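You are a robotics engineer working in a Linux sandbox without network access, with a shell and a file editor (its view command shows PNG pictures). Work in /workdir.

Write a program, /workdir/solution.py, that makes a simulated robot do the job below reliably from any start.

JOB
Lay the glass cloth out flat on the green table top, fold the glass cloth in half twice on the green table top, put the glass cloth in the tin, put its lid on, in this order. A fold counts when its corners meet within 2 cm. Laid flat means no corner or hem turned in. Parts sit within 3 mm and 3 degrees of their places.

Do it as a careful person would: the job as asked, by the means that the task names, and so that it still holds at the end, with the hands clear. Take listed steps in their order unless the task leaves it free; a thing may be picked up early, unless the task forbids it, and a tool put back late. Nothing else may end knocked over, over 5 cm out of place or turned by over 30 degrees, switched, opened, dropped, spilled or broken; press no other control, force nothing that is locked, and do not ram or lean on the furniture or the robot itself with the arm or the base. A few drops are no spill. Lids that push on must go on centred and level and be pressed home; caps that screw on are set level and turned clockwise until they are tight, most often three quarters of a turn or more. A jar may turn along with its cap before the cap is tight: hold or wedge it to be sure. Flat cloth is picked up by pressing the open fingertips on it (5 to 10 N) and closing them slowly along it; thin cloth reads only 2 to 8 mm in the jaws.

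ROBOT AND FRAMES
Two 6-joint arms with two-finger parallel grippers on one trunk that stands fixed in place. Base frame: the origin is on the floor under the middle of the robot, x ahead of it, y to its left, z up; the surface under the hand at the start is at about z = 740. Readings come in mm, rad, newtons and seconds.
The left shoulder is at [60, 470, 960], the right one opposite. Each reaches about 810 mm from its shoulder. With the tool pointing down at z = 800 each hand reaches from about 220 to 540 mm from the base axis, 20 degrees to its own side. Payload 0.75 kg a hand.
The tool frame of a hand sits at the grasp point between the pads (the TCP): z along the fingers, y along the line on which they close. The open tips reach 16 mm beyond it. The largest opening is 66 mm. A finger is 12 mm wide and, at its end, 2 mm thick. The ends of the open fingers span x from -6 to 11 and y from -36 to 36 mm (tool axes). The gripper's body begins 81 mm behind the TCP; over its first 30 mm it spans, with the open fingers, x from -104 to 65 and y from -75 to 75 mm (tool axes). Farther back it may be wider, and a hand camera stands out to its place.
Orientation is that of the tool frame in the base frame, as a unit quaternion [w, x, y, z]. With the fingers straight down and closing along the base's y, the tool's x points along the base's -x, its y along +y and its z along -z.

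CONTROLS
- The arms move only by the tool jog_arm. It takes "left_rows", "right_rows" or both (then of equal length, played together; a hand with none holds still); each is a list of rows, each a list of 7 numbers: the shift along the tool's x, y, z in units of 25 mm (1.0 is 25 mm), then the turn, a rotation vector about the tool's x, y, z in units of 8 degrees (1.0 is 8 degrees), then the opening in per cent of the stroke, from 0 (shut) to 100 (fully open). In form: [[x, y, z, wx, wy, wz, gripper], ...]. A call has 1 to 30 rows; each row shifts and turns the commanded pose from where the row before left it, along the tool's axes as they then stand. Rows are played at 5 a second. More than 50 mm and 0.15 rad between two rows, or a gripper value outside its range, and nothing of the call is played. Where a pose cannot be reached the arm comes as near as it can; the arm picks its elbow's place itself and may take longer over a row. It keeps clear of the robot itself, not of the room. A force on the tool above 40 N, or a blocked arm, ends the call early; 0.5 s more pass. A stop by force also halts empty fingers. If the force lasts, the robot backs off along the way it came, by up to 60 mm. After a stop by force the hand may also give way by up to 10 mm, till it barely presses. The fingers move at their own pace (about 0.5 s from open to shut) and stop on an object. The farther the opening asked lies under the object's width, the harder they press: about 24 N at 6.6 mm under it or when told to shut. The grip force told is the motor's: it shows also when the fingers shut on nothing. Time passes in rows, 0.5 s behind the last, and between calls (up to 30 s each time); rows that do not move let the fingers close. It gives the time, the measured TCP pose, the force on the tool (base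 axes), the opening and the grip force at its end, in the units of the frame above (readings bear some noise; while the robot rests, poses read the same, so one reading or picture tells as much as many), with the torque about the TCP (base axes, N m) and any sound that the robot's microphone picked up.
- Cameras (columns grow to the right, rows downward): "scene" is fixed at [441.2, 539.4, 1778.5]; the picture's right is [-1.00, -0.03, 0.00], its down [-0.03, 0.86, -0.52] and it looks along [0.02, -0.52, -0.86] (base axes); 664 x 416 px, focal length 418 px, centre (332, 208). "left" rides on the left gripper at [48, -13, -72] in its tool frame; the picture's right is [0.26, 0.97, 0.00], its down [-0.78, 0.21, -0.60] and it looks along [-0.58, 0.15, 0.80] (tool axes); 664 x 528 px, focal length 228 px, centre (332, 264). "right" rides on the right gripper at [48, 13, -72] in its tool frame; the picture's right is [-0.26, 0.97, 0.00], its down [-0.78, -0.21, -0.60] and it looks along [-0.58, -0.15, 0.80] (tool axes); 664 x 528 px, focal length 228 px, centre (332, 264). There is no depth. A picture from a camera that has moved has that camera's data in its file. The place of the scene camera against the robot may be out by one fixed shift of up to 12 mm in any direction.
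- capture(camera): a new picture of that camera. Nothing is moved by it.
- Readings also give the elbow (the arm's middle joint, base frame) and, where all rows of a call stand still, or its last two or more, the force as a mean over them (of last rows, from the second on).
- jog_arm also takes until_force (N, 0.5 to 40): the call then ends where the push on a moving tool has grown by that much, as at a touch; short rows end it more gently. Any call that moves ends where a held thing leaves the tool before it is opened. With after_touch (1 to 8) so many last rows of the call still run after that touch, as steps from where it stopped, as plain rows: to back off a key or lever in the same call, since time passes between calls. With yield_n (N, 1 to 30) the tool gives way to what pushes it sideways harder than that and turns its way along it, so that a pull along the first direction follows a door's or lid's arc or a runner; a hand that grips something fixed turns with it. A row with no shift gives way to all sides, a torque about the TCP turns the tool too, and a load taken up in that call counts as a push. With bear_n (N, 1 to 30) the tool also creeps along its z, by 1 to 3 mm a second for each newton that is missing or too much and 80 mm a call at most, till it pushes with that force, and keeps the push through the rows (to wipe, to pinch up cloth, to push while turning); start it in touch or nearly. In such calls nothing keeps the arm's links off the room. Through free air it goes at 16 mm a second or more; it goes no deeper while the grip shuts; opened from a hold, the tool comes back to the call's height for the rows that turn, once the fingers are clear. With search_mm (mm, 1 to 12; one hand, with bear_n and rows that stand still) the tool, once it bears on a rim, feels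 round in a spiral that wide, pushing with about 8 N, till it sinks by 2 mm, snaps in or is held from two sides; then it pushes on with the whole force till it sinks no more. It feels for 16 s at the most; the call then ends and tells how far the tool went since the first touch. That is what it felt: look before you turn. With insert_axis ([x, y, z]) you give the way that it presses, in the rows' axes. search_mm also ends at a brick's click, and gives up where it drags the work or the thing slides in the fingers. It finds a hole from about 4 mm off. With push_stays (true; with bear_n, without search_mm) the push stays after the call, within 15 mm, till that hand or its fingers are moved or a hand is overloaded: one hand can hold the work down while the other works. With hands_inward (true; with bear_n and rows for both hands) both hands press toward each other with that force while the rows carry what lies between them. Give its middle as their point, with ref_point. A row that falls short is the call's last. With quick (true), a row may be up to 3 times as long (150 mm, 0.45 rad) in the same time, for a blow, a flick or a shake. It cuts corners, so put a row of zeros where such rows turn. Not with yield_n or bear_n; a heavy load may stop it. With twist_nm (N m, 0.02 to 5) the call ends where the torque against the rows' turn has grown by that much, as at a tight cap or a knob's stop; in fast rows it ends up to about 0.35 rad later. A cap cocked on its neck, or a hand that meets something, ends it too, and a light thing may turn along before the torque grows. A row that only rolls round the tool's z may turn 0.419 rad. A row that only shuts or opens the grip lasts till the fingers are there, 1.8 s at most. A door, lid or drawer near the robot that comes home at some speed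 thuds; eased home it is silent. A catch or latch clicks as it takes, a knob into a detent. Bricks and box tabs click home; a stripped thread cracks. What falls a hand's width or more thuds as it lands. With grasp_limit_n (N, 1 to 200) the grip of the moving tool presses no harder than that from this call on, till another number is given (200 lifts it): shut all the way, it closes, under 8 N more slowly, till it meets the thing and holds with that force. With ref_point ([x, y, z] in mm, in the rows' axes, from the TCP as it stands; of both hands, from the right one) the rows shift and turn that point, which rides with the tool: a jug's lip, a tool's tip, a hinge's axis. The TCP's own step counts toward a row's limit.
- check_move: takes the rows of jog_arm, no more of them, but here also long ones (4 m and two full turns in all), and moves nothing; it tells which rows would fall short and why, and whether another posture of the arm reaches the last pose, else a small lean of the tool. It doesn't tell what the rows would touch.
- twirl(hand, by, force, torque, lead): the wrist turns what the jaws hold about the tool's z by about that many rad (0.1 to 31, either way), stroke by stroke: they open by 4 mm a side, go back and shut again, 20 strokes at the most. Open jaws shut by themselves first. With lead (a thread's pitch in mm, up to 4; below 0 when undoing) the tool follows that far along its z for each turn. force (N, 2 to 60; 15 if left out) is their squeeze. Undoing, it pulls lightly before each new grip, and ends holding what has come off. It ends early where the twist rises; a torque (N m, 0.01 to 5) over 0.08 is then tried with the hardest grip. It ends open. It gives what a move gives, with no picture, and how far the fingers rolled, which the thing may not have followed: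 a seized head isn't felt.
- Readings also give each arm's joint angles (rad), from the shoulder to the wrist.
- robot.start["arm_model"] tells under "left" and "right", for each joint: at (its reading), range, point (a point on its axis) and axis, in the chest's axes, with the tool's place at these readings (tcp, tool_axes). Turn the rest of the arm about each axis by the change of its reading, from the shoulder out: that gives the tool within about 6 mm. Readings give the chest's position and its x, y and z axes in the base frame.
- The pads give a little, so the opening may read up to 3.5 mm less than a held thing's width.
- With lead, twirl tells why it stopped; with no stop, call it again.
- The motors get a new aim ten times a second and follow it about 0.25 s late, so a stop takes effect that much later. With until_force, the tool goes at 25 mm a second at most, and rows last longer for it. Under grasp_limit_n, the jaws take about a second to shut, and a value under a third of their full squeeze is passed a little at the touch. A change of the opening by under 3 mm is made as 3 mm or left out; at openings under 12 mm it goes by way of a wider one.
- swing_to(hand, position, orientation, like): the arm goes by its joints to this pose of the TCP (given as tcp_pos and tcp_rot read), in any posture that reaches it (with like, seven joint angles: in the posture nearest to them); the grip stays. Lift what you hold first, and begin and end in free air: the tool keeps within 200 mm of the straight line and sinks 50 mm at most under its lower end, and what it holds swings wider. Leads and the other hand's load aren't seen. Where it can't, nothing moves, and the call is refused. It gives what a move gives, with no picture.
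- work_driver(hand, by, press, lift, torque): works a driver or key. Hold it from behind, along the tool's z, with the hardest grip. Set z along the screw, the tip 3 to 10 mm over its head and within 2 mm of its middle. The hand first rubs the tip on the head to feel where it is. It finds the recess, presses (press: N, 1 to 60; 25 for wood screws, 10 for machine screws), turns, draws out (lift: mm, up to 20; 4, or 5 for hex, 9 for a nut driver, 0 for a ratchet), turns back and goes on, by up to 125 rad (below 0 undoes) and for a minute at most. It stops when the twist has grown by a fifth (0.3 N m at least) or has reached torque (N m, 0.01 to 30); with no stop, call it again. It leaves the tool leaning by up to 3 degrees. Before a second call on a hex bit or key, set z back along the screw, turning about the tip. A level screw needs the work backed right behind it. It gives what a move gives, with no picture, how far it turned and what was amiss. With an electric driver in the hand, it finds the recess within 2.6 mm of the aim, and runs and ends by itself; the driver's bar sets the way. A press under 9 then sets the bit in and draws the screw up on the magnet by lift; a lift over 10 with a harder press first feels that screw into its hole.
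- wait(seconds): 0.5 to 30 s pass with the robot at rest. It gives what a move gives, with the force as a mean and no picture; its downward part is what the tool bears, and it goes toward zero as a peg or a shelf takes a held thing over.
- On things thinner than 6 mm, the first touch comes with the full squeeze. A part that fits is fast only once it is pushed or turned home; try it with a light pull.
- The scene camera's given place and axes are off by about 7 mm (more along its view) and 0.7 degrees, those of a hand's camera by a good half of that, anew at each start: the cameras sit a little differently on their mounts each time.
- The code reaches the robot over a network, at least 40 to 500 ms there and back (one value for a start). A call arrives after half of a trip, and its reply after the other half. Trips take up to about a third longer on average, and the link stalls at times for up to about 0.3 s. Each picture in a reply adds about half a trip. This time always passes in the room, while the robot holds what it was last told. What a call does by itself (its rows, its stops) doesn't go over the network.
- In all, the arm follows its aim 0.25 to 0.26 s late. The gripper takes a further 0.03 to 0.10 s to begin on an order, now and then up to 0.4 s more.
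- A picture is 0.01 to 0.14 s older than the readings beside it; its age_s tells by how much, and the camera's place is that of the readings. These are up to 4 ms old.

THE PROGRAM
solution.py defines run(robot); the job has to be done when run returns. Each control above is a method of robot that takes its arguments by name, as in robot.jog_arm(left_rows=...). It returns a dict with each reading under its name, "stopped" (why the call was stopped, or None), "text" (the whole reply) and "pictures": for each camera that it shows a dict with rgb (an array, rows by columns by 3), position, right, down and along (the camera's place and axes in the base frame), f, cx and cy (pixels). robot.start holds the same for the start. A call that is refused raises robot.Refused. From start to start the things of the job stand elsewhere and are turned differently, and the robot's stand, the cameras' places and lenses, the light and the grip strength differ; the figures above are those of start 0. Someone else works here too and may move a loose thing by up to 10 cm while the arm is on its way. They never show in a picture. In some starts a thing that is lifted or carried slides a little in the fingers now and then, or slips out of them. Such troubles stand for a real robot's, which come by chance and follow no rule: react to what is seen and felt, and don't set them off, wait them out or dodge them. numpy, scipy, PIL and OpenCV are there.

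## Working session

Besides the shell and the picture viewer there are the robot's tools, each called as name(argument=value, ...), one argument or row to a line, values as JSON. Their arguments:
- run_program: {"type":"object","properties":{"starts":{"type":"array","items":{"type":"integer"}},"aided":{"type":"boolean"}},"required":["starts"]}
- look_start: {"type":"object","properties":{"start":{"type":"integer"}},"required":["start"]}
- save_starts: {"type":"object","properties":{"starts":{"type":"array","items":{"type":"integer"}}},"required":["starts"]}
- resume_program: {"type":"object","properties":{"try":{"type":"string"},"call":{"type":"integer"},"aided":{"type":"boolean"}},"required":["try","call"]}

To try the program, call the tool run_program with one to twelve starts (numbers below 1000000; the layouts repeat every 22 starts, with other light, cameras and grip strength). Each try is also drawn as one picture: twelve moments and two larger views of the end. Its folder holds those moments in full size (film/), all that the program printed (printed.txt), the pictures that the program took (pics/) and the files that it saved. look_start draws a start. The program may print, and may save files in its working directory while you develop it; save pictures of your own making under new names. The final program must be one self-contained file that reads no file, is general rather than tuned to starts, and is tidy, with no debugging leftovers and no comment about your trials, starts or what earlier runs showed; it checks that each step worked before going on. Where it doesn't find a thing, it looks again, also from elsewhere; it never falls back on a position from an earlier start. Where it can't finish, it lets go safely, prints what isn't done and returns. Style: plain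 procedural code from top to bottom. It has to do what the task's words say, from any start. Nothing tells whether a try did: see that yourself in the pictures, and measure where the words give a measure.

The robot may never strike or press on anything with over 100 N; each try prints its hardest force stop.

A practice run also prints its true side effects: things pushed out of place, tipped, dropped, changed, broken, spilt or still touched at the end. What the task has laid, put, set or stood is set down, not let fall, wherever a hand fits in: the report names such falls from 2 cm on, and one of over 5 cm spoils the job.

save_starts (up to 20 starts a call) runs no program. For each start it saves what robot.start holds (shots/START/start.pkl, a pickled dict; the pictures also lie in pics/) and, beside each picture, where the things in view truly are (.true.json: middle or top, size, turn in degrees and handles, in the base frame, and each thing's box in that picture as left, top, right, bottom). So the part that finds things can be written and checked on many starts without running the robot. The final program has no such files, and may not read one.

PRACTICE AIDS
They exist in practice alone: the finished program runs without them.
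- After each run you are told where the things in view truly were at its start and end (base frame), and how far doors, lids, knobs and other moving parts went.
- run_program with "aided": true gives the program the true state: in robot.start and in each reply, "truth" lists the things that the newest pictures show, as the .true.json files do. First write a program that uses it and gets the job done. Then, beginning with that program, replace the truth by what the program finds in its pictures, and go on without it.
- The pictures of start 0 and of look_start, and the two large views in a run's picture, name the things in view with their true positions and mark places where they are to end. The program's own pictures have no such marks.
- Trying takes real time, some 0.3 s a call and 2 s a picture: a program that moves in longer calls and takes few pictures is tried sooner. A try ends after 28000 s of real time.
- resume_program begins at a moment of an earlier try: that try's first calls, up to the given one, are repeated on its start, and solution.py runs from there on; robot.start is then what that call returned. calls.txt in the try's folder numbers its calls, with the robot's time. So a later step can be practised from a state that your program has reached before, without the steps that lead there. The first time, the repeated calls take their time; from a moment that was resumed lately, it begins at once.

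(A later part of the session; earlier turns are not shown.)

```bash
cd /workdir; ls dev dev/parts; wc -l dev/parts/*; cat dev/build.sh; cat dev/parts/p1*
```

```text
dev:
build.sh
c1.py
c2.py
c3.py
c4.py
c5.py
c6.py
cp.py
cz.py
dbg.py
dl.py
e1.py
e2.py
e3.py
e4.py
ears.py
ed.py
f1.py
f2.py
fake.py
lg.sh
lib0.py
m.py
mv.py
off.py
parts
parts_v1
parts_v10
parts_v11
parts_v12
parts_v2
parts_v3
parts_v4
parts_v5
parts_v6
parts_v7
parts_v8
parts_v9
pin.py
pp.py
rel.py
roll.py
rounds.py
sol.py
summ.py
sv.py
t1.py
t10.py
t11.py
t12.py
t2.py
t3.py
t4.py
t9.py
tc.py
v1.py
x1.py
x10.py
x11.py
x12.py
x13.py
x14.py
x15.py
x16.py
x17.py
x18.py
x19.py
x2.py
x20.py
x21.py
x22.py
x3.py
x4.py
x5.py
x6.py
x7.py
x8.py
x9.py

dev/parts:
p1.py
p2.py
p3.py
p4.py
p5.py
p6.py
p7.py
p9.py
  408 dev/parts/p1.py
  243 dev/parts/p2.py
  113 dev/parts/p3.py
  168 dev/parts/p4.py
  585 dev/parts/p5.py
  183 dev/parts/p6.py
  184 dev/parts/p7.py
   84 dev/parts/p9.py
 1968 total
#!/bin/bash
# build.sh [final|extra.py]
cd /workdir
if [ "$1" = final ]; then cat dev/parts/p*.py | grep -v '#D$' > solution.py
else cat dev/parts/p*.py dev/dbg.py $1 > solution.py; fi
cp solution.py dev/sol.py; python3 -c "import ast;ast.parse(open('solution.py').read())"
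"""Lay the glass cloth flat, fold it twice, put it in the tin and put the lid on.

Lengths are in mm and angles in degrees; places are in the base frame. The pose
of a hand is the point between its fingertips together with the tool's axes.
"""
from itertools import product

import cv2
import numpy as np
from scipy.ndimage import gaussian_filter1d, map_coordinates
from scipy.optimize import least_squares
from scipy.spatial.transform import Rotation

HANDS = ("left", "right")
SIDE = {"left": 1.0, "right": -1.0}
OTHER = {"left": "right", "right": "left"}
UP = np.array([0.0, 0.0, 1.0])

# The arms and their grippers.
UPPER_ARM, FOREARM, WRIST_TO_TCP = 305.9, 300.0, 200.0
STROKE = 66.0
TIP = np.array([4.0, 0.0, 16.0])
GRIPPER_HULL = np.array([[x, s * y, z] for s in (1, -1) for x, y, z in (
    (56, 27, -64), (68, 27, -80), (20, 75, -81), (-20, 75, -81),
    (-104, 25, -81), (-132, 25, -105), (18, 54, -40), (-18, 54, -40))], float)
FINGER_HULL = np.array([[4, y, z] for y in (-16, 16) for z in (16, -24)], float)
GRIPPER_BALLS = np.array([
    (0, 0, -5, 20), (0, 22, -50, 20), (0, -22, -50, 20), (58, 0, -76, 32), (-50, 0, -118, 20),
    (-102, 0, -116, 33), (0, 0, -130, 38), (0, 0, -165, 40), (0, 0, -200, 45),
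    *((0, y, -95, 22) for y in (-60, -30, 0, 30, 60))], float)
BALL_RADII = np.r_[GRIPPER_BALLS[:, 3], np.full(5, 48.0)]
STAND_FRONT, STAND_TOP = 184.0, 865.0

# The things of the job.
TABLE = 740.0
CLOTH, STRIPE = 346.0, 8.0
TIN_HALF, TIN_RIM = 112.7, 790.0
LID_HALF, LID_PLATE, KNOB_TOP, KNOB_WIDTH = 114.0, 751.0, 774.0, 24.0

state = {}


class Unfinished(Exception):
    """A step of the job cannot be done."""


# ---------------------------------------------------------------- geometry

def unit(v):
    return np.asarray(v, float) / (np.linalg.norm(v, axis=-1, keepdims=True) + 1e-9)


def dot(a, b):
    return (a * b).sum(axis=-1)


def distance(a, b):
    return np.linalg.norm(np.subtract(a, b), axis=-1)


def at(xy, z):
    return np.array([xy[0], xy[1], z], float)


def direction(angle):
    return np.array([np.cos(np.radians(angle)), np.sin(np.radians(angle))])


def bearing(v):
    return np.degrees(np.arctan2(v[1], v[0]))


def wrapped(angle, period=360.0):
    return (angle + period / 2) % period - period / 2


def about_z(angle):
    return Rotation.from_euler("z", angle, degrees=True).as_matrix()


def tool_axes(heading, tilt=0.0, roll=0.0):
    """Fingers down, leaning by tilt toward heading and closing across it; roll leans them sideways."""
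    angles = np.stack(np.broadcast_arrays(heading, roll, np.negative(tilt)), axis=-1)
    return Rotation.from_euler("ZXY", angles, degrees=True).as_matrix() @ np.diag([-1.0, 1.0, -1.0])


def heading_of(axes):
    return bearing(axes[:, 1]) - 90


def angle_between(axes, other):
    return np.degrees(np.arccos(np.clip(((axes * other).sum(axis=(-1, -2)) - 1) / 2, -1, 1)))


# ---------------------------------------------------------------- arm model

def azimuth(hand, place):
    return bearing(np.asarray(place)[:2] - state["shoulder"][hand][:2])


def joint_lines(hand, tcp, axes):
    """Axis and a point on it for each of the six joints, from the shoulder out."""
    shoulder, fingers = state["shoulder"][hand], axes[..., 2]
    wrist = tcp - WRIST_TO_TCP * fingers
    arm = wrist - shoulder
    out, span = unit(arm * [1, 1, 0]), np.linalg.norm(arm, axis=-1)
    cosine = (span ** 2 + UPPER_ARM ** 2 - FOREARM ** 2) / (2 * span * UPPER_ARM)
    rise = (np.arctan2(arm[..., 2], dot(arm, out)) + np.arccos(np.minimum(cosine, 1.0)))[..., None]
    elbow = shoulder + UPPER_ARM * (np.cos(rise) * out + np.sin(rise) * UP)
    forearm, across = unit(wrist - elbow), np.cross(UP, out)
    return [(UP, shoulder), (across, shoulder), (across, elbow), (forearm, wrist),
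            (unit(np.cross(forearm, fingers)), wrist), (fingers, wrist)]


def wrist_roll(hand, tip, axes):
    bend = joint_lines(hand, tip - axes @ TIP, axes)[4][0]
    return np.degrees(np.arctan2(dot(bend, axes[..., 0]), dot(bend, axes[..., 1])))


def within_reach(hand, tip, axes, margin=0.0):
    lines = joint_lines(hand, tip - axes @ TIP, axes)
    (_, shoulder), (across, _), (_, elbow), (forearm, wrist), (bend, _), (fingers, _) = lines
    return ((distance(wrist, shoulder) < 586 - margin) & (elbow[..., 2] > shoulder[2] + 60)
            & (dot(forearm, fingers) > -0.5) & (dot(forearm, fingers) < 0.975)
            & (dot(bend, across) > 0.25) & (np.abs(wrist_roll(hand, tip, axes)) < 150))


def misalignment(lines, offsets):
    """Rigid motion of the tool that results from offsets of the joint readings."""
    turn, shift = np.eye(3), np.zeros(3)
    for (axis, point), offset in list(zip(lines, offsets))[::-1]:
        step = cv2.Rodrigues(np.radians(offset) * axis)[0]
        turn, shift = step @ turn, step @ (shift - point) + point
    return turn, shift


def read_pose(hand):
    w, x, y, z = state["readings"][hand + "_tcp_rot"]
    return (np.array(state["readings"][hand + "_tcp_pos"], float),
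            Rotation.from_quat([x, y, z, w]).as_matrix())


def corrected(hand, tcp, axes):
    turn, shift = misalignment(joint_lines(hand, tcp, axes), state["offsets"][hand])
    return turn @ (tcp + axes @ TIP) + shift, turn @ axes


def pose_of(hand):
    """Where the fingertips truly are."""
    return corrected(hand, *read_pose(hand))


def aim_of(hand):
    """Where the fingertips were last sent."""
    return corrected(hand, *state["aim"][hand])


def as_read(hand, tip, axes):
    """The readings at which the fingertips truly have this pose."""
    tcp, read = tip - axes @ TIP, axes
    for _ in range(4):
        turn, shift = misalignment(joint_lines(hand, tcp, read), state["offsets"][hand])
        tcp, read = turn.T @ (tip - axes @ TIP - shift), turn.T @ axes
    return tcp, read


def turn_between(hand, start, end):
    """The turn from one pose to another (in tool axes) that does not pass the wrist's stop."""
    turn = Rotation.from_matrix(start[1].T @ end[1]).as_rotvec()
    (base, roll), (last_base, last_roll) = (
        (azimuth(hand, tip), wrapped(heading_of(axes) - azimuth(hand, tip)))
        for tip, axes in (start[:2], end[:2]))
    swing = wrapped(last_base - base) + last_roll - roll
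    if abs(swing) > 100 and swing * (start[1] @ turn)[2] < 0:
        turn -= 2 * np.pi * unit(turn)
    return turn


def on_gripper(tip, axes, points):
    """Where points given in the tool's frame are."""
    return tip + (points - TIP) @ np.swapaxes(axes, -1, -2)


def clear_of_things(tip, axes):
    """Whether the gripper stays off the table, the stand and the tin's walls."""
    body, fingers = on_gripper(tip, axes, GRIPPER_HULL), on_gripper(tip, axes, FINGER_HULL)
    blocked = (body[..., 2] < TABLE + 20) | (body[..., 0] < STAND_FRONT) & (body[..., 2] < STAND_TOP)
    blocked = blocked.any(axis=-1)
    for points, inside in ((body, 0), (fingers, TIN_HALF - 12)) if "tin" in state else ():
        off_centre = square_distance(points[..., :2], state["tin"])
        blocked |= ((off_centre > inside) & (off_centre < TIN_HALF + 12)
                    & (points[..., 2] < TIN_RIM + 10)).any(axis=-1)
    return ~blocked


def square_distance(points, place):
    """Half the side of the square about place (x, y, yaw) on which each point lies."""
    return np.abs((points - place[:2]) @ about_z(place[2])[:2, :2]).max(axis=-1)


def least_tilt(hand, tip, heading, low=0, high=45, margin=0.0):
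    """The most upright tilt with which the hand gets there, or None."""
    for tilt in range(low, high + 1, 3):
        axes = tool_axes(heading, tilt)
        if within_reach(hand, tip, axes, margin):
            return tilt if clear_of_things(tip, axes) else None
    return None


def arm_balls(hand, tip, axes):
    """The centres of balls with BALL_RADII that cover the gripper and the forearm."""
    (_, elbow), (_, wrist) = joint_lines(hand, tip - axes @ TIP, axes)[2:4]
    return np.concatenate([on_gripper(tip, axes, GRIPPER_BALLS[:, :3]),
                           np.linspace(wrist, elbow, 6, axis=-2)[..., 1:, :]], axis=-2)


def gap_between(one, other):
    """The free space between two arms given as balls; one may be a stack of them."""
    return (distance(one[..., None, :], other) - BALL_RADII[:, None] - BALL_RADII).min(axis=(-1, -2))


def postures(hand, tip, candidates, costs, margin=0.0):
    """Those of the candidate axes with which a hand can be at tip and their costs, cheapest first."""
    usable = within_reach(hand, tip, candidates, margin) & clear_of_things(tip, candidates)
    order = np.flatnonzero(usable & np.isfinite(costs))
    order = order[np.argsort(costs[order])][:500]
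    return candidates[order], costs[order]


def keep_apart(tips, ways):
    """The cheapest postures in which the hands don't touch, as (axes by hand, cost), or None."""
    if not all(len(costs) for _, costs in ways.values()):
        return None
    if len(ways) == 1:
        (hand, (candidates, costs)), = ways.items()
        return {hand: candidates[0]}, costs[0]
    (left, left_costs), (right, right_costs) = ways["left"], ways["right"]
    left_balls = arm_balls("left", tips["left"], left)
    best, least = None, np.inf
    for axes, cost, balls in zip(right, right_costs, arm_balls("right", tips["right"], right)):
        count = np.searchsorted(left_costs, least - cost)
        if count == 0:
            break
        gaps = gap_between(left_balls[:count], balls)
        totals = np.where(gaps > 20, cost + left_costs[:count] + 1.5 * np.maximum(40 - gaps, 0), np.inf)
        if totals.min() < least:
            best, least = {"left": left[np.argmin(totals)], "right": axes}, totals.min()
    return best and (best, least)


# ---------------------------------------------------------------- moving

def grip_width(hand):
    return state["readings"][hand + "_grip_width"]


def follow(paths, speed=240.0, rest=0, **options):
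    """Take hands through their waypoints (tip, axes, opening); None keeps a value.

    The hands' paths have equally many waypoints and are played together.
    Returns False if the motion was stopped early.
    """
    rows = {hand: [] for hand in paths}
    for waypoints in zip(*paths.values()):
        legs, count = {}, 1
        for hand, (tip, axes, opening) in zip(paths, waypoints):
            last_tip, last_axes = aim_of(hand)
            start = state["aim"][hand]
            goal = start if tip is None and axes is None else as_read(
                hand, last_tip if tip is None else np.asarray(tip, float), last_axes if axes is None else axes)
            shift = goal[0] - start[0]
            turn = turn_between(hand, start, goal)
            count = max(count, int(np.linalg.norm(shift) / (speed / 5)) + 1,
                        int(np.degrees(np.linalg.norm(turn)) / 8.4) + 1)
            legs[hand] = (start[1], shift, turn)
            state["aim"][hand] = goal
            if opening is not None:
                state["opening"][hand] = min(100.0, 100.0 * opening / STROKE)
        for hand, (axes, shift, turn) in legs.items():
            for _ in range(count):
                row = [*(axes.T @ shift / count / 25), *(np.degrees(turn) / count / 8)]
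                rows[hand].append([round(float(v), 5) for v in row + [state["opening"][hand]]])
                axes = axes @ cv2.Rodrigues(turn / count)[0]
    for hand in rows:
        rows[hand] += [[0.0] * 6 + [float(state["opening"][hand])]] * rest
    arrived = True
    for first in range(0, len(next(iter(rows.values()))), 30):
        batch = {hand + "_rows": rows[hand][first:first + 30] for hand in rows}
        reply = state["readings"] = state["robot"].jog_arm(**batch, **options)
        arrived = not reply["stopped"] and "out of reach" not in reply["text"]
        if not arrived:
            break
    if not arrived or any(distance(read_pose(hand)[0], state["aim"][hand][0]) > 45 for hand in paths):
        note("LOST", reply["stopped"], [(h, read_pose(h)[0], state["aim"][h][0]) for h in paths], [l for l in reply["text"].split("\n") if not l.startswith(("left_", "right_", "chest", "time", "truth"))][:3])  #D
        lose_aim(paths)
        arrived = False
    trace(paths)  #D
    return arrived


def lose_aim(hands):
    """After a motion that ended early, all that is known of the hands' aims is where they are."""
    for hand in hands:
        state["aim"][hand] = read_pose(hand)
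        state["adrift"].add(hand)


def regain_aim(hand):
    """Send a hand in free air to its aim outright, so that later steps start from a known pose."""
    tcp, axes = state["aim"][hand]
    try:
        state["readings"] = state["robot"].swing_to(
            hand=hand, position=tcp.tolist(), like=[*state["readings"][hand + "_joint angles"][:-1], 0.0],
            orientation=np.roll(Rotation.from_matrix(axes).as_quat(), 1).tolist())
        state["adrift"].discard(hand)
    except state["robot"].Refused as refusal:
        note("REFUSED", refusal)  #D
        lose_aim([hand])


def move(goals, speed=240.0, rest=0, **options):
    return follow({hand: [goal] for hand, goal in goals.items()}, speed, rest, **options)


def set_grip(hands, opening):
    """Open or shut the fingers; if a stop halts them on the way, they are told again."""
    return any(move({hand: (None, None, opening) for hand in hands}, rest=1) for _ in range(3))


def come_down(hand, tip, axes, tolerance):
    """Lower a hand onto a pose in free air, which friction and weight hold it off.

    Each descent comes the same way and allows for what the last one missed by.
    """
    aim, aside = tip + 5 * UP, at(8 * direction(azimuth(hand, tip) + 90), 0)
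    for _ in range(5):
        follow({hand: [(aim + aside + 30 * UP, axes, None), (aim + 14 * UP, None, None), (aim, None, None)]},
               speed=80, rest=2)
        miss = tip - pose_of(hand)[0]
        note("came down", miss)  #D
        if np.linalg.norm(miss * [1, 1, 0.5]) < tolerance:
            return
        aim = aim + np.clip(miss, -12, 12)


def parking(hand):
    """A pose back over the stand, out of the scene camera's view of the table."""
    return np.array([150.0, SIDE[hand] * 200, 930.0]), tool_axes(-SIDE[hand] * 70), STROKE


def drawn_in(hand, tip, axes):
    """The tip, or if the arm can't stretch so far, a point that much nearer the shoulder."""
    inward = at(unit(state["shoulder"][hand][:2] - tip[:2]), 0)
    return next((tip + step * inward for step in range(0, 90, 10)
                 if within_reach(hand, tip + step * inward, axes)), tip)


def route(hand, start, goal, height):
    """Waypoints from one pose to another by way of that height."""
    far = distance(goal[0][:2], start[0][:2]) > 60
    rise, over = (drawn_in(hand, at(tip, max(tip[2], height)), axes) if far else tip
                  for tip, axes in (start[:2], goal[:2]))
    return [(rise, start[1], None), (over, *goal[1:]), goal]


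def crowding(stages, height):
    """How badly the arms get in each other's way if they go to these goals in turn."""
    poses, total = {hand: aim_of(hand) for hand in HANDS}, 0.0
    for goals in stages:
        paths = {hand: route(hand, poses[hand], goals[hand], height) for hand in goals}
        for leg in range(3):
            ends = dict(poses, **{hand: paths[hand][leg][:2] for hand in goals})
            for share in np.linspace(0.125, 1, 8):
                balls = []
                for hand in HANDS:
                    (tip, axes), end = poses[hand], ends[hand][0]
                    turn = cv2.Rodrigues(share * turn_between(hand, poses[hand], ends[hand]))[0]
                    balls.append(arm_balls(hand, tip + share * (end - tip), axes @ turn))
                total += max(14 - gap_between(*balls), 0)
            poses = ends
    return total


def travel(goals, height=880.0):
    """Go to poses (tip, axes, opening), one hand after the other if they would meet."""
    choices = [[goals]]
    for hand in goals:
        other = OTHER[hand]
        in_turn = [{hand: goals[hand]}] + ([{other: goals[other]}] if other in goals else [])
        choices += [in_turn, [{other: parking(other)}] + in_turn]
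    if crowding(choices[0], height) > 0:
        choices.sort(key=lambda stages: crowding(stages, height) + 3 * len(stages))
        note("crowded", [(len(s), crowding(s, height)) for s in choices])  #D
    for stage in choices[0]:
        if not any(follow({hand: route(hand, aim_of(hand), goal, height + extra)
                           for hand, goal in stage.items()}) for extra in (0, 30)):
            for hand in stage:
                if aim_of(hand)[0][2] > TABLE + 130 and state["opening"][hand] > 0:
                    state["aim"][hand] = as_read(hand, *parking(hand)[:2])
                    regain_aim(hand)
            return False
        for hand in state["adrift"] & set(stage):
            regain_aim(hand)
    return True


def park(hands):
    return travel({hand: parking(hand) for hand in hands}, height=920.0)
```

```bash
cd /workdir; cat dev/parts/p5*
```

```text
# ---------------------------------------------------------------- handling the cloth

NEAR_HEM = 258.0
CARRYING_ANGLES = np.mgrid[-120:121:10, -40:81:5, -40:41:10].reshape(3, -1)
CARRYING_AXES = tool_axes(*CARRYING_ANGLES)
# By what is pinched: its layers, the opening, how far inside the edge the outer fingertip and the
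# fingers' middle come down at least, by how many degrees the outer finger dips, and how much standing upright counts.
PINCHES = {"corner": (1, 32.0, -3.0, 9.0, 0.0, 1.0), "top": (2, 32.0, 9.0, 14.0, 0.0, 1.0),
           "sheet": (1, 43.0, 0.0, 12.0, 0.0, 1.0), "pad": (4, 42.0, -10.0, 0.0, 0.0, 1.0),
           "free": (2, 44.0, -11.0, 14.0, 2.0, 8.0), "joined": (2, 44.0, -11.0, 12.0, 0.0, 1.0)}


def survey(centre=None):
    """Look at the whole cloth with both hands; returns its plan."""
    for attempt in range(4):
        if centre is None:
            if attempt:
                park(HANDS)
            view = table_view([snap("scene")], state["top"].mean(axis=0), 510, 3.0)
            if view["outline"] is None or view["area"] < 0.08 * CLOTH ** 2:
                continue
            centre = view["centre"]
        travel({hand: viewpoint(hand, at(centre + [0, SIDE[hand] * 125], TABLE), 370,
                                heading=-SIDE[hand] * 90, low=15) for hand in HANDS})
        view = table_view([snap(camera) for camera in HANDS + ("scene",)], centre, 330, 1.5)
        true_cloth("survey")  #D
        if view["outline"] is None or view["area"] < 0.12 * CLOTH ** 2:
            centre = None
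        elif np.linalg.norm(view["centre"] - centre) > 70 and attempt < 3:
            centre = view["centre"]
        else:
            return view
    raise Unfinished("the cloth is nowhere to be seen")


def spot_at(place, inward, edges, kind, care=1.0, **more):
    """How to pinch the cloth at a place on its outline, inside the edges that have these inward bearings.

    The fingers close along the last edge; care tells how much that matters.
    """
    how = zip(("layers", "opening", "margin", "inset", "dip", "upright"), PINCHES[kind])
    return dict(how, place=place, inward=inward, edges=np.array([direction(edge) for edge in edges]),
                heading=edges[-1], kind=kind, care=care, **more)


def corner_spot(corner, toward, kind="corner", **options):
    """A spot in a corner, with the fingers closing along that edge which runs nearer to the bearing toward."""
    inward = corner["inward"]
    turn = np.copysign(45, wrapped(toward - inward))
    return dict(corner, **spot_at(corner["place"], inward, [inward + turn, inward - turn], kind, **options))


def hem_spots(left, right, **options):
    """The spots at which the hands take a hem by its corners."""
    run = bearing(left["place"] - right["place"])
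    return {"left": corner_spot(left, run + 180, **options), "right": corner_spot(right, run, **options)}


def pinch_place(spot, axes=None):
    """The place between the open fingertips."""
    closing = direction(spot["heading"] + 90 if axes is None else bearing(axes[:, 1]))
    insets = np.maximum(spot["margin"] + spot["opening"] / 2 * np.abs(spot["edges"] @ closing), spot["inset"])
    return spot["place"] + insets @ spot["edges"]


def plan_pinch(spots):
    """The tool axes with which the hands can pinch their spots together and their cost, or None."""
    turn, tilt = (grid.ravel() for grid in np.meshgrid(np.arange(-180, 180, 5), np.arange(-20, 41, 4)))
    tips, ways = {}, {}
    for hand, spot in spots.items():
        tips[hand] = at(pinch_place(spot), TABLE)
        heading = spot["heading"] + turn
        costs = (spot["upright"] * (tilt ** 2 / 30 + 0.3 * np.abs(tilt))
                 + spot["care"] * np.abs(wrapped(turn, 180))
                 + 0.15 * np.maximum(np.abs(wrapped(heading - azimuth(hand, tips[hand]))) - 75, 0))
        roll = spot["dip"] * spot["edges"][0] @ direction(heading + 90)
        ways[hand] = postures(hand, tips[hand], tool_axes(heading, tilt, roll), costs, 12)
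    return keep_apart(tips, ways)


def over(spot, axes):
    return at(pinch_place(spot, axes), TABLE + 75) - at(axes[:, 2], 0) * 60, axes, STROKE


def hover_over(spots):
    """Bring the open hands over their spots. Returns the axes in which they are to pinch, or None."""
    axes, _ = plan_pinch(spots) or (None, None)
    arrived = axes and travel({hand: over(spots[hand], axes[hand]) for hand in spots}, height=865.0)
    return axes if arrived else None


def to_middle_line(view, spot, place):
    """The step along a spot's edge from a place on it to the cloth's middle line, which runs beside a stripe.

    It is nil for spots that are not meant to lie on that line.
    """
    if "stripe" not in spot:
        return np.zeros(2)
    steps = np.arange(-21, 21.1, 0.5)[:, None] * spot["stripe"]
    profile = gaussian_filter1d(redness(view, place + STRIPE / 2 * spot["stripe"] + steps, spot["inward"]), 5)
    note("stripe", steps[np.argmax(profile)] @ spot["stripe"], 100 * profile.max(), 100 * np.median(profile))  #D
    return steps[np.argmax(profile)] * (profile.max() > np.median(profile) + 0.02)


def spot_below(hand, spot):
    """Find the corner or edge of a spot again from close by. Returns the spot as seen, or None."""
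    view, inward = table_view([snap(hand)], spot["place"], 110, 0.7), direction(spot["inward"])
    costs = [(distance(c["place"], spot["place"]) + 0.3 * c["angles"][:2].mean()
              + 0.3 * abs(wrapped(c["inward"] - spot["inward"])), k, c)
             for k, c in enumerate(corners_of(view, widest=160))
             if distance(c["place"], spot["place"]) < 40 and abs(wrapped(c["inward"] - spot["inward"])) < 60]
    draw("hover" + hand[0], view, [spot["place"]], [(c["place"], c["place"] + 20 * direction(c["inward"])) for _, _, c in sorted(costs)[:1]])  #D
    note("corner", hand, spot["place"], costs and min(costs)[2])  #D
    if costs and len(spot["edges"]) == 2:
        return dict(spot, place=min(costs)[2]["place"])
    if view["outline"] is None or not view["seen"].any():
        return None
    offsets = view["outline"][view["seen"]] - spot["place"]
    nearest = offsets[np.argmin(np.linalg.norm(offsets, axis=1))]
    place = spot["place"] + nearest @ inward * inward
    return dict(spot, place=place + to_middle_line(view, spot, place)) if np.linalg.norm(nearest) < 18 else None


def holds_cloth(hand):
    return 0.35 < grip_width(hand) < 14


def upward_force(hand):
    return state["readings"].get(hand + "_mean force", state["readings"][hand + "_force"])[2]


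def press(places, floor=TABLE):
    """Lower the fingertips from just over a floor until they push on it.

    An arm gives way both up and outward, so its aim sinks and draws in alike.
    """
    free = {hand: upward_force(hand) for hand in places}
    out = {hand: place - state["shoulder"][hand][:2] for hand, place in places.items()}
    spring = {hand: (np.linalg.norm(out[hand]) / 430) ** 2 for hand in places}
    depths = {hand: 5 * spring[hand] - 1 for hand in places}
    for _ in range(6):
        move({hand: (at(places[hand] - 0.6 * (depths[hand] + 2) * unit(out[hand]), floor - depths[hand]), None, None)
              for hand in places}, speed=50, rest=3)
        weak = [hand for hand in places if upward_force(hand) - free[hand] < 5]
        note("pressed", {hand: (pose_of(hand)[0] - at(place, TABLE), upward_force(hand) - free[hand]) for hand, place in places.items()})  #D
        if not weak:
            break
        depths.update({hand: depths[hand] + 2 + 2 * spring[hand] for hand in weak})


def close_slowly(spots):
    """Close the fingers a little with each row, so that the cloth rises between them.

    A hand moves meanwhile so that its inner finger stays put and the outer one pushes the edge.
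    Returns by how much.
    """
    tips, drift = {hand: aim_of(hand)[0] for hand in spots}, {}
    for hand, spot in spots.items():
        closing = at(direction(bearing(aim_of(hand)[1][:, 1])), 0)
        drift[hand] = (spot["opening"] / 2 - 2) * (closing[:2] @ spot["edges"][0]) * closing - UP
    for _ in range(2):
        if follow({hand: [(tips[hand] + share * drift[hand], None, min(spot["opening"] * (1 - share) + 24 * share, state["opening"][hand] * STROKE / 100))
                          for share in (0.2, 0.4, 0.6, 0.8, 1.0)] for hand, spot in spots.items()}):
            break
    move({hand: (None, None, 14) for hand in spots})
    set_grip(spots, 0)
    return drift


def press_on(spots, axes):
    """Press the open fingertips on the cloth at spots. Returns the places that the hands aim at for it.

    A first descent shows how far the arms trail; the second comes the same way and allows for it.
    """
    def descend(places, **options):
        follow({hand: [(at(place + 9 * direction(azimuth(hand, place) + 90), TABLE + 42),
                        axes[hand], spots[hand]["opening"]), (at(place, TABLE + 24), None, None),
                       (at(place, TABLE + 11 + 2 * spots[hand]["layers"]), None, None)]
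                for hand, place in places.items()}, speed=130, **options)

    aims = {hand: pinch_place(spot, axes[hand]) for hand, spot in spots.items()}
    descend(aims)
    places = {hand: 2 * aim - pose_of(hand)[0][:2] for hand, aim in aims.items()}
    astray = dict(places)
    for _ in range(4):
        descend(astray, rest=3)
        note("landing", {hand: pose_of(hand)[0] - at(aim, TABLE) for hand, aim in aims.items()})  #D
        press(astray, TABLE + 4 * any(spots[hand]["layers"] > 1 for hand in astray))
        for hand in list(astray):
            spot, shot = spots[hand], snap(hand)
            tip = pose_of(hand)[0][:2]
            miss = to_middle_line(table_view([shot], tip, 70, 0.7), spot, tip - spot["inset"] * spot["edges"][-1])
            if np.linalg.norm(miss) < 2.6:
                del astray[hand]
            else:
                astray[hand] = places[hand] = places[hand] + 0.8 * miss
        if not astray:
            break
    return places


def pinch(spots, places):
    """Close the fingers that press on spots, and lift the pleats a little."""
    state["pinched"].update({hand: pose_of(hand) for hand in spots})
    drift = close_slowly(spots)
    note("closed", {hand: (pose_of(hand)[0] - at(place, TABLE), grip_width(hand)) for hand, place in places.items()})  #D
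    move({hand: (at(place + drift[hand][:2], TABLE + 14), None, None) for hand, place in places.items()}, speed=60, rest=3)
    note("lifted", [grip_width(hand) for hand in places])  #D


def take(spots):
    """Look closely at spots, note where they are seen and pinch them. Returns whether all are held."""
    def failed_at(hands):
        state["failed"] += [spots[hand]["place"] for hand in hands]
        state["misses"] += 1
        return False

    axes = hover_over(spots)
    seen = {hand: axes and spot_below(hand, spot) for hand, spot in spots.items()}
    if not all(seen.values()):
        return failed_at(hand for hand in spots if not seen[hand])
    if not all(within_reach(hand, at(pinch_place(spot, axes[hand]), TABLE), axes[hand])
               for hand, spot in seen.items()):
        axes = hover_over(seen)
        if not axes:
            return failed_at(spots)
    spots.update(seen)
    pinch(spots, press_on(spots, axes))
    for _ in range(2):
        empty = [hand for hand in spots if not holds_cloth(hand)]
        if not empty:
            break
        note("EMPTY", empty)  #D
        move({hand: over(spots[hand], axes[hand]) for hand in empty})
        for hand in empty:
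            spot = spot_below(hand, spots[hand]) or spots[hand]
            spots[hand] = dict(spot, opening=min(spot["opening"] + 6, STROKE), inset=spot["inset"] + 4)
        again = {hand: spots[hand] for hand in empty}
        pinch(again, press_on(again, axes))
    empty = [hand for hand in spots if not holds_cloth(hand)]
    if empty:
        let_go(spots)
        return failed_at(empty)
    state["failed"], state["misses"] = [], 0
    return True


def draw_up(hands, floor=TABLE):
    """Raise the open fingers out of the cloth, and part the hands if they are close."""
    tips = {hand: at(aim_of(hand)[0], floor + 90) for hand in hands}
    room = {hand: 40 * unit(tips[hand] - tips.get(OTHER[hand], tips[hand])) for hand in hands}
    follow({hand: [(drawn_in(hand, tip, aim_of(hand)[1]), None, None)
                   for tip in (tips[hand] - 40 * UP, tips[hand] + room[hand] * (hands_apart() < 220))]
            for hand in hands}, speed=150)


def let_go(hands, floor=TABLE, opening=42):
    """Open the fingers just over a floor and draw them up."""
    move({hand: (at(aim_of(hand)[0], floor + 4 + 17 * abs(aim_of(hand)[1][2, 1])), None, None)
          for hand in hands}, speed=100)
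    set_grip(hands, opening)
    draw_up(hands, floor)


def sweep_out():
    """Let go of a hem and brush its corners outward."""
    tips = {hand: aim_of(hand)[0][:2] for hand in HANDS}
    move({hand: (at(tips[hand], TABLE + 3), None, None) for hand in HANDS}, speed=100)
    set_grip(HANDS, 24)
    move({hand: (at(tips[hand] + 38 * unit(tips[hand] - tips[OTHER[hand]]), TABLE + 8), None, None)
          for hand in HANDS}, speed=70)
    draw_up(HANDS)


def ways_to_slide(hand, start, pivot, shift, turn, floor):
    """The ways (tips, axes, cost) in which a hand can turn what it presses at start about pivot and shift it."""
    shares = np.linspace(0, 1, 7)
    tips = np.array([at(pivot + share ** 2 * shift + about_z(share * turn)[:2, :2] @ (start - pivot), floor)
                     for share in shares])
    for askew in range(-60, 61, 20):
        headings = azimuth(hand, tips[3]) + askew + (shares - 0.5) * turn
        tilts = [least_tilt(hand, tip, heading, margin=8) for tip, heading in zip(tips, headings)]
        if None not in tilts:
            yield tips, tool_axes(headings, tilts), max(tilts) + 0.1 * abs(askew)


def plan_slide(starts, *motion):
    """The cheapest ways by hand in which the hands slide the cloth without touching each other, or None."""
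    pairings = product(*(ways_to_slide(hand, start, *motion) for hand, start in starts.items()))
    for ways in sorted(pairings, key=lambda ways: sum(cost for *_, cost in ways)):
        poses = {hand: list(zip(tips, axes)) for hand, (tips, axes, _) in zip(starts, ways)}
        balls = [[arm_balls(hand, *pose) for pose in poses[hand]] for hand in poses]
        if len(balls) == 1 or min(map(gap_between, *balls)) > 28:
            return poses
    return None


def slide(choices, pivot, shift, floor=TABLE):
    """Press the open fingertips on the cloth, then turn it about pivot and shift it on the floor.

    Of the choices (places by hand, turn) the first that the hands can follow is taken. Returns whether there is one.
    """
    for starts, turn in choices:
        ways = plan_slide(starts, pivot, shift, turn, floor)
        if not ways:
            continue
        note("slide", starts, turn)  #D
        goals = {hand: (way[0][0] + 90 * UP, way[0][1], 60) for hand, way in ways.items()}
        travel({hand: goals.get(hand, parking(hand)) for hand in HANDS})
        move({hand: (at(start, floor + 24), None, None) for hand, start in starts.items()}, speed=100, rest=3)
        press(starts, floor + 4)
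        follow({hand: [(tip + aim_of(hand)[0] - way[0][0], axes, None) for tip, axes in way]
                for hand, way in ways.items()}, speed=70, rest=1)
        draw_up(starts, floor)
        state["spine"] += turn
        return True
    return False


def either_hand(place, turn=0.0):
    """The choices for sliding the cloth with one hand: the nearer hand and the whole turn first."""
    return [({hand: place}, share * turn) for share in (1.0, 0.5, 0.0)
            for hand in sorted(HANDS, key=lambda hand: -SIDE[hand] * place[1])]


def plan_carry(stations, start=None, upright=True, lean=0.0):
    """Paths through stations (tips by hand) that twist the held cloth least, and their cost.

    The hands stand upright if they can, or else keep the tilt of their pinch; their fingers lean away
    from the robot by lean. Stations out of reach are left out; the cost is then endless.
    """
    def run_of(tips):
        return bearing(tips["left"] - tips["right"]) if len(tips) == 2 else 0.0

    poses = dict(start or {hand: aim_of(hand) for hand in stations[0]})
    paths, total = {hand: [] for hand in poses}, 0.0
    first_run = run_of({hand: tip for hand, (tip, _) in poses.items()})
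    grip = {hand: heading_of(axes) - first_run for hand, (_, axes) in poses.items()}
    tilts = {hand: 0.0 if upright else bearing(-state["pinched"][hand][1][2, ::-2]) for hand in poses}
    for tips in stations:
        height = min(tip[2] for tip in tips.values()) - TABLE
        leaning = cv2.Rodrigues(-np.radians(lean) * at(direction(run_of(tips)), 0))[0]
        ways, weights = {}, [0.35 if upright else 2.5, 0, 0.25 if height > 45 else 2.0]
        for hand, (last_tip, last_axes) in poses.items():
            wanted = grip[hand] + run_of(tips)
            candidates = leaning @ about_z(wanted) @ CARRYING_AXES
            costs = (0.4 * angle_between(candidates, leaning @ tool_axes(wanted, tilts[hand]))
                     + weights @ np.abs(CARRYING_ANGLES) + 0.25 * angle_between(candidates, last_axes))
            unwinding = np.abs(wrist_roll(hand, tips[hand], candidates) - wrist_roll(hand, last_tip, last_axes))
            ways[hand] = postures(hand, tips[hand], candidates, np.where(unwinding < 130, costs, np.inf))
        plan = keep_apart(tips, ways)
        total += plan[1] if plan else np.inf
        if plan:
            for hand in poses:
                poses[hand] = tips[hand], plan[0][hand]
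                paths[hand].append((*poses[hand], None))
    return paths, total


def carry(stations, speed, **options):
    """Take the held cloth through stations. Returns whether it is still held."""
    paths, _ = plan_carry(stations, **options)
    if all(paths.values()):
        follow(paths, speed)
    return all(holds_cloth(hand) for hand in paths)


def dragging(ends, back, drop, floor=TABLE):
    """Stations on which cloth that hangs down by drop is dragged out from ends + back to ends."""
    return [{hand: at(end[:2] + share * np.asarray(back), floor + 7 + rise * drop)
             for hand, end in ends.items()} for share, rise in
            ((1.0, 1.11), (0.98, 1.02), (0.75, 0.82), (0.5, 0.55), (0.25, 0.24), (0.1, 0.07), (0.03, 0.01), (0, 0))]


def abreast(x, z, span):
    """Tips for both hands holding a hem crosswise, z over the table."""
    return {hand: np.array([x, state["middle"] + SIDE[hand] * span / 2, TABLE + z]) for hand in HANDS}


def hands_apart():
    return np.linalg.norm(pose_of("left")[0] - pose_of("right")[0])


# ---------------------------------------------------------------- laying it flat

def lies_flat(view, leeway):
    """Whether the cloth is a full square with straight hems and all its corners out, give or take leeway."""
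    corners = view["area"] > 0.9 * CLOTH ** 2 and rectangle(view, 0)
    note("flat?", corners and [np.array([c[k] for c in corners]) for k in ("side", "missing", "bend")])  #D
    return (bool(corners) and view["area"] > (1.015 - 0.004 * leeway) * CLOTH ** 2
            and all(corner["side"] > CLOTH - 5 - leeway and corner["missing"] < 11 + leeway
                    and corner["bend"] < 7 + leeway for corner in corners))


def bluntness(corner):
    return np.maximum(corner["angles"] - 95, 0).mean()


def failures_at(corner):
    """A cost for each time that pinching has failed there."""
    return 20 * sum(distance(corner["place"], place) < 25 for place in state["failed"])


def likely_hems(view, luck):
    """The pairs of corners that most likely end one hem, the best first.

    In a heap the corners nearest the robot lie free. After the cloth has been laid,
    the corners that hung down (far: 1, near: -1) are truer than those that were held.
    Folded cloth has them across from its spine, where only the top layer is to be taken.
    """
    corners, around = corners_of(view), len(view["outline"])
    heaped = view["area"] < 0.45 * CLOTH ** 2
    for corner in corners:
        offset = corner["place"] - view["centre"]
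        trailing = -offset @ direction(state["spine"]) if state["folds"] else offset[0] * (state["hung"] or -heaped)
        corner["doubt"] = luck() + failures_at(corner) + (
            0.5 * bluntness(corner) - 0.4 * trailing if heaped or state["folds"] else bluntness(corner) - 0.025 * trailing)
    options = []
    for left in corners:
        for right in corners:
            gap = left["place"] - right["place"]
            apart = abs(wrapped(left["index"] - right["index"], around)) / around
            askew = abs(wrapped(bearing(gap) - 90))
            if 60 < np.linalg.norm(gap) < CLOTH + 25 and askew < 115:
                options.append((left["doubt"] + right["doubt"] + 0.2 * askew
                                + 200 * max(abs(apart - 0.24) - 0.06, 0),
                                hem_spots(left, right, kind="top" if state["folds"] else "corner", care=0.3 if heaped else 1.0)))
    options.sort(key=lambda option: option[0])
    note("options", [(o[0], o[1]["left"]["place"], o[1]["right"]["place"]) for o in options[:3]])  #D
    draw("survey", view, [c["place"] for c in corners], [(o[1]["left"]["place"], o[1]["right"]["place"]) for o in options[:1]])  #D
    return [hem for _, hem in options[:5]]


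def length_of(hem):
    return np.linalg.norm(hem["left"]["place"] - hem["right"]["place"])


def pull_corner(pulls):
    """Do the cheapest of the pulls (cost, corner, where to) that a hand can."""
    for _, corner, end in sorted(pulls, key=lambda pull: pull[0] + failures_at(pull[1])):
        if (end[0] < NEAR_HEM + 55 or square_distance(end, state["tin"]) < TIN_HALF + 35
                or square_distance(end, state["lid"]) < LID_HALF + 25):
            continue
        spot, stations = corner_spot(corner, corner["inward"], care=0.1), [at(end, TABLE + 20)]
        for hand in sorted(HANDS, key=lambda hand: -SIDE[hand] * (corner["place"][1] + end[1])):
            plan = plan_pinch({hand: spot})
            if plan and plan_carry([{hand: stations[0]}], {hand: over(spot, plan[0][hand])[:2]})[1] < np.inf:
                note("pull", hand, corner["place"], end)  #D
                park([OTHER[hand]])
                if take({hand: spot}):
                    carry([{hand: tip} for tip in [aim_of(hand)[0] + 35 * UP] + stations], 120)
                    let_go([hand])
                return
    state["misses"] += 1


def part_corners(view, hem):
    """Draw one end of a hem away from the other, so that there is room for both hands."""
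    pulls = []
    for hand, corner in hem.items():
        for angle in range(0, 360, 20):
            for length in (90, 130):
                end = corner["place"] + length * direction(angle)
                gain = (np.linalg.norm(end - hem[OTHER[hand]]["place"])
                        + 0.3 * np.linalg.norm(end - view["centre"]))
                remote = np.linalg.norm(end - [360.0, state["middle"] / 2])
                pulls.append((bluntness(corner) - gain + 0.3 * remote, corner, end))
    pull_corner(pulls)


def fetch_cloth(view, luck):
    """Draw the cloth by one corner toward where both hands reach it."""
    way = np.array([410.0, state["middle"] / 2]) - view["centre"]
    way = way if np.linalg.norm(way) > 40 else 90 * direction(180 + 10 * luck())
    pull_corner([(0.3 * bluntness(corner) - (corner["place"] - view["centre"]) @ unit(way) + luck(),
                  corner, np.maximum(corner["place"] + way + 25 * unit(way), [NEAR_HEM + 60, -np.inf]))
                 for corner in corners_of(view, widest=165)])


def stretch_hem():
    """Lift the cloth clear of the table and part the hands until its hem is just taut.

    Returns how far apart they are then, or None if the cloth slips out.
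    """
    tips = {hand: aim_of(hand)[0] for hand in HANDS}
    span = min(hands_apart() - 8, CLOTH - 75)
    middle = (tips["left"] + tips["right"]) / 2
    lifted = {hand: middle + span / 2 * unit(tips[hand] - middle) + 80 * UP for hand in HANDS}
    held = carry([lifted, abreast(440, 200, span), abreast(440, 400, span)], 220)
    while held and span < CLOTH + 40:
        span += 24 if span < CLOTH - 100 else 12
        held = carry([abreast(440, 400, span)], 120)
        note("span", span, hands_apart(), span - hands_apart())  #D
        if held and span - hands_apart() > 14:
            return hands_apart() + 2
    return span if held else None


def over_the_edge(end, span):
    """Stations on which the hanging cloth dips between table and stand and is drawn out to end.

    The table's edge wipes open what is turned under.
    """
    edge = state["top"][0, 0]
    return [abreast(x, z, span) for x, z in ((edge - 36, 365), (edge - 36, 250), (edge + 110, 205),
                                             (edge + 220, 100), (end - 45, 24), (end - 12, 10), (end, 7))]


def lay_out(span, inward):
    """Drag the hanging cloth onto the table and let go: away from the robot if that is asked for and can be done.

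    Returns about where its centre lies.
    """
    ways = [] if inward else [over_the_edge(x, span) for x in (610, 595, 580)]
    ways += [dragging(abreast(NEAR_HEM + 10, 0, span), [x - NEAR_HEM - 10, 0], CLOTH - 10)
             for x in range(700, 400, -20)]
    stations = next((way for way in ways if plan_carry([way[0], way[-1]])[1] < 260), ways[-1])
    start, end = stations[0]["left"][0], stations[-1]["left"][0]
    state["hung"] = 1 if start > end else -1
    note("lay", start, end)  #D
    if not carry(stations[:1], 200):
        return set_down()
    if carry(stations[1:], 200):
        sweep_out()
    else:
        let_go(HANDS)
    return np.array([end + np.clip(start - end, -CLOTH, CLOTH) / 2, state["middle"]])


def set_down():
    """After a slip, put back what a hand has barely lifted, or drag it out so that its corners come to show."""
    note("SLIPPED", {hand: (pose_of(hand)[0], grip_width(hand)) for hand in HANDS})  #D
    holding = [hand for hand in HANDS if holds_cloth(hand)]
    if len(holding) != 1:
        return let_go(holding) if holding else None
    hand, empty = holding[0], OTHER[holding[0]]
    tip, axes = aim_of(empty)
    move({empty: (drawn_in(empty, tip + [0, 60 * SIDE[empty], 60], axes), None, STROKE)})
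    if aim_of(hand)[0][2] < TABLE + 170:
        carry([{hand: at(state["pinched"][hand][0], TABLE + 20)}], 120)
    else:
        park([empty])
        end = {hand: np.array([NEAR_HEM + 45, state["middle"] + 20 * SIDE[hand]])}
        carry(dragging(end, [330, 0], 1.25 * CLOTH), 200)
    let_go([hand])


def turn_cloth(view, turn):
    """Turn the cloth about its centre, and draw that to the middle of the table."""
    note("TURN", view["centre"], turn)  #D
    on_cloth = view["outline"][np.argmin(distance(view["outline"], view["centre"]))]
    if cv2.pointPolygonTest(view["outline"].astype(np.float32), view["centre"].tolist(), False) > 0:
        on_cloth = view["centre"]
    slide(either_hand(on_cloth, turn), on_cloth, [420.0, max(state["middle"], beside_tin() + 245)] - view["centre"])


def spread(view, luck):
    """One step toward a flat cloth: hang it by a hem and drag it out, or draw it to where that can be done.

    Returns about where it lies then, or None.
    """
    hems, centre = likely_hems(view, luck), view["centre"]
    hem = next((hem for hem in hems if plan_pinch(hem)), None)
    opened, may_pull = view["area"] > 0.6 * CLOTH ** 2, state["pulls"] < 2
    state["pulls"] += 1
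    if state["misses"] > 1:
        turn_cloth(view, 45)
        centre, state["misses"] = None, 0
    elif hems and length_of(hems[0]) < 150 and abs(centre[1] - state["middle"] / 2) < 170 and may_pull:
        part_corners(view, hems[0])
        state["folds"] = 0
    elif opened and hems and hem is not hems[0] and may_pull:
        turn_cloth(view, wrapped(180 - bearing((hems[0]["left"]["place"] + hems[0]["right"]["place"]) / 2 - centre)))
        centre, state["hung"] = None, -1
    elif hem is None or hem is not hems[0] and may_pull:
        fetch_cloth(view, luck)
        centre, state["hung"], state["folds"] = None, 0, 0
    elif take(hem):
        run = hem["left"]["place"] - hem["right"]["place"]
        inward = not opened or (centre - hem["right"]["place"]) @ [run[1], -run[0]] > 0
        inward = inward and not (state["hung"] > 0 and view["area"] > 0.93 * CLOTH ** 2 and state["lays"] > 1)
        state["lays"], state["pulls"], state["folds"], span = state["lays"] + 1, 0, 0, stretch_hem()
        centre = lay_out(span, inward) if span else set_down()
    return centre
```

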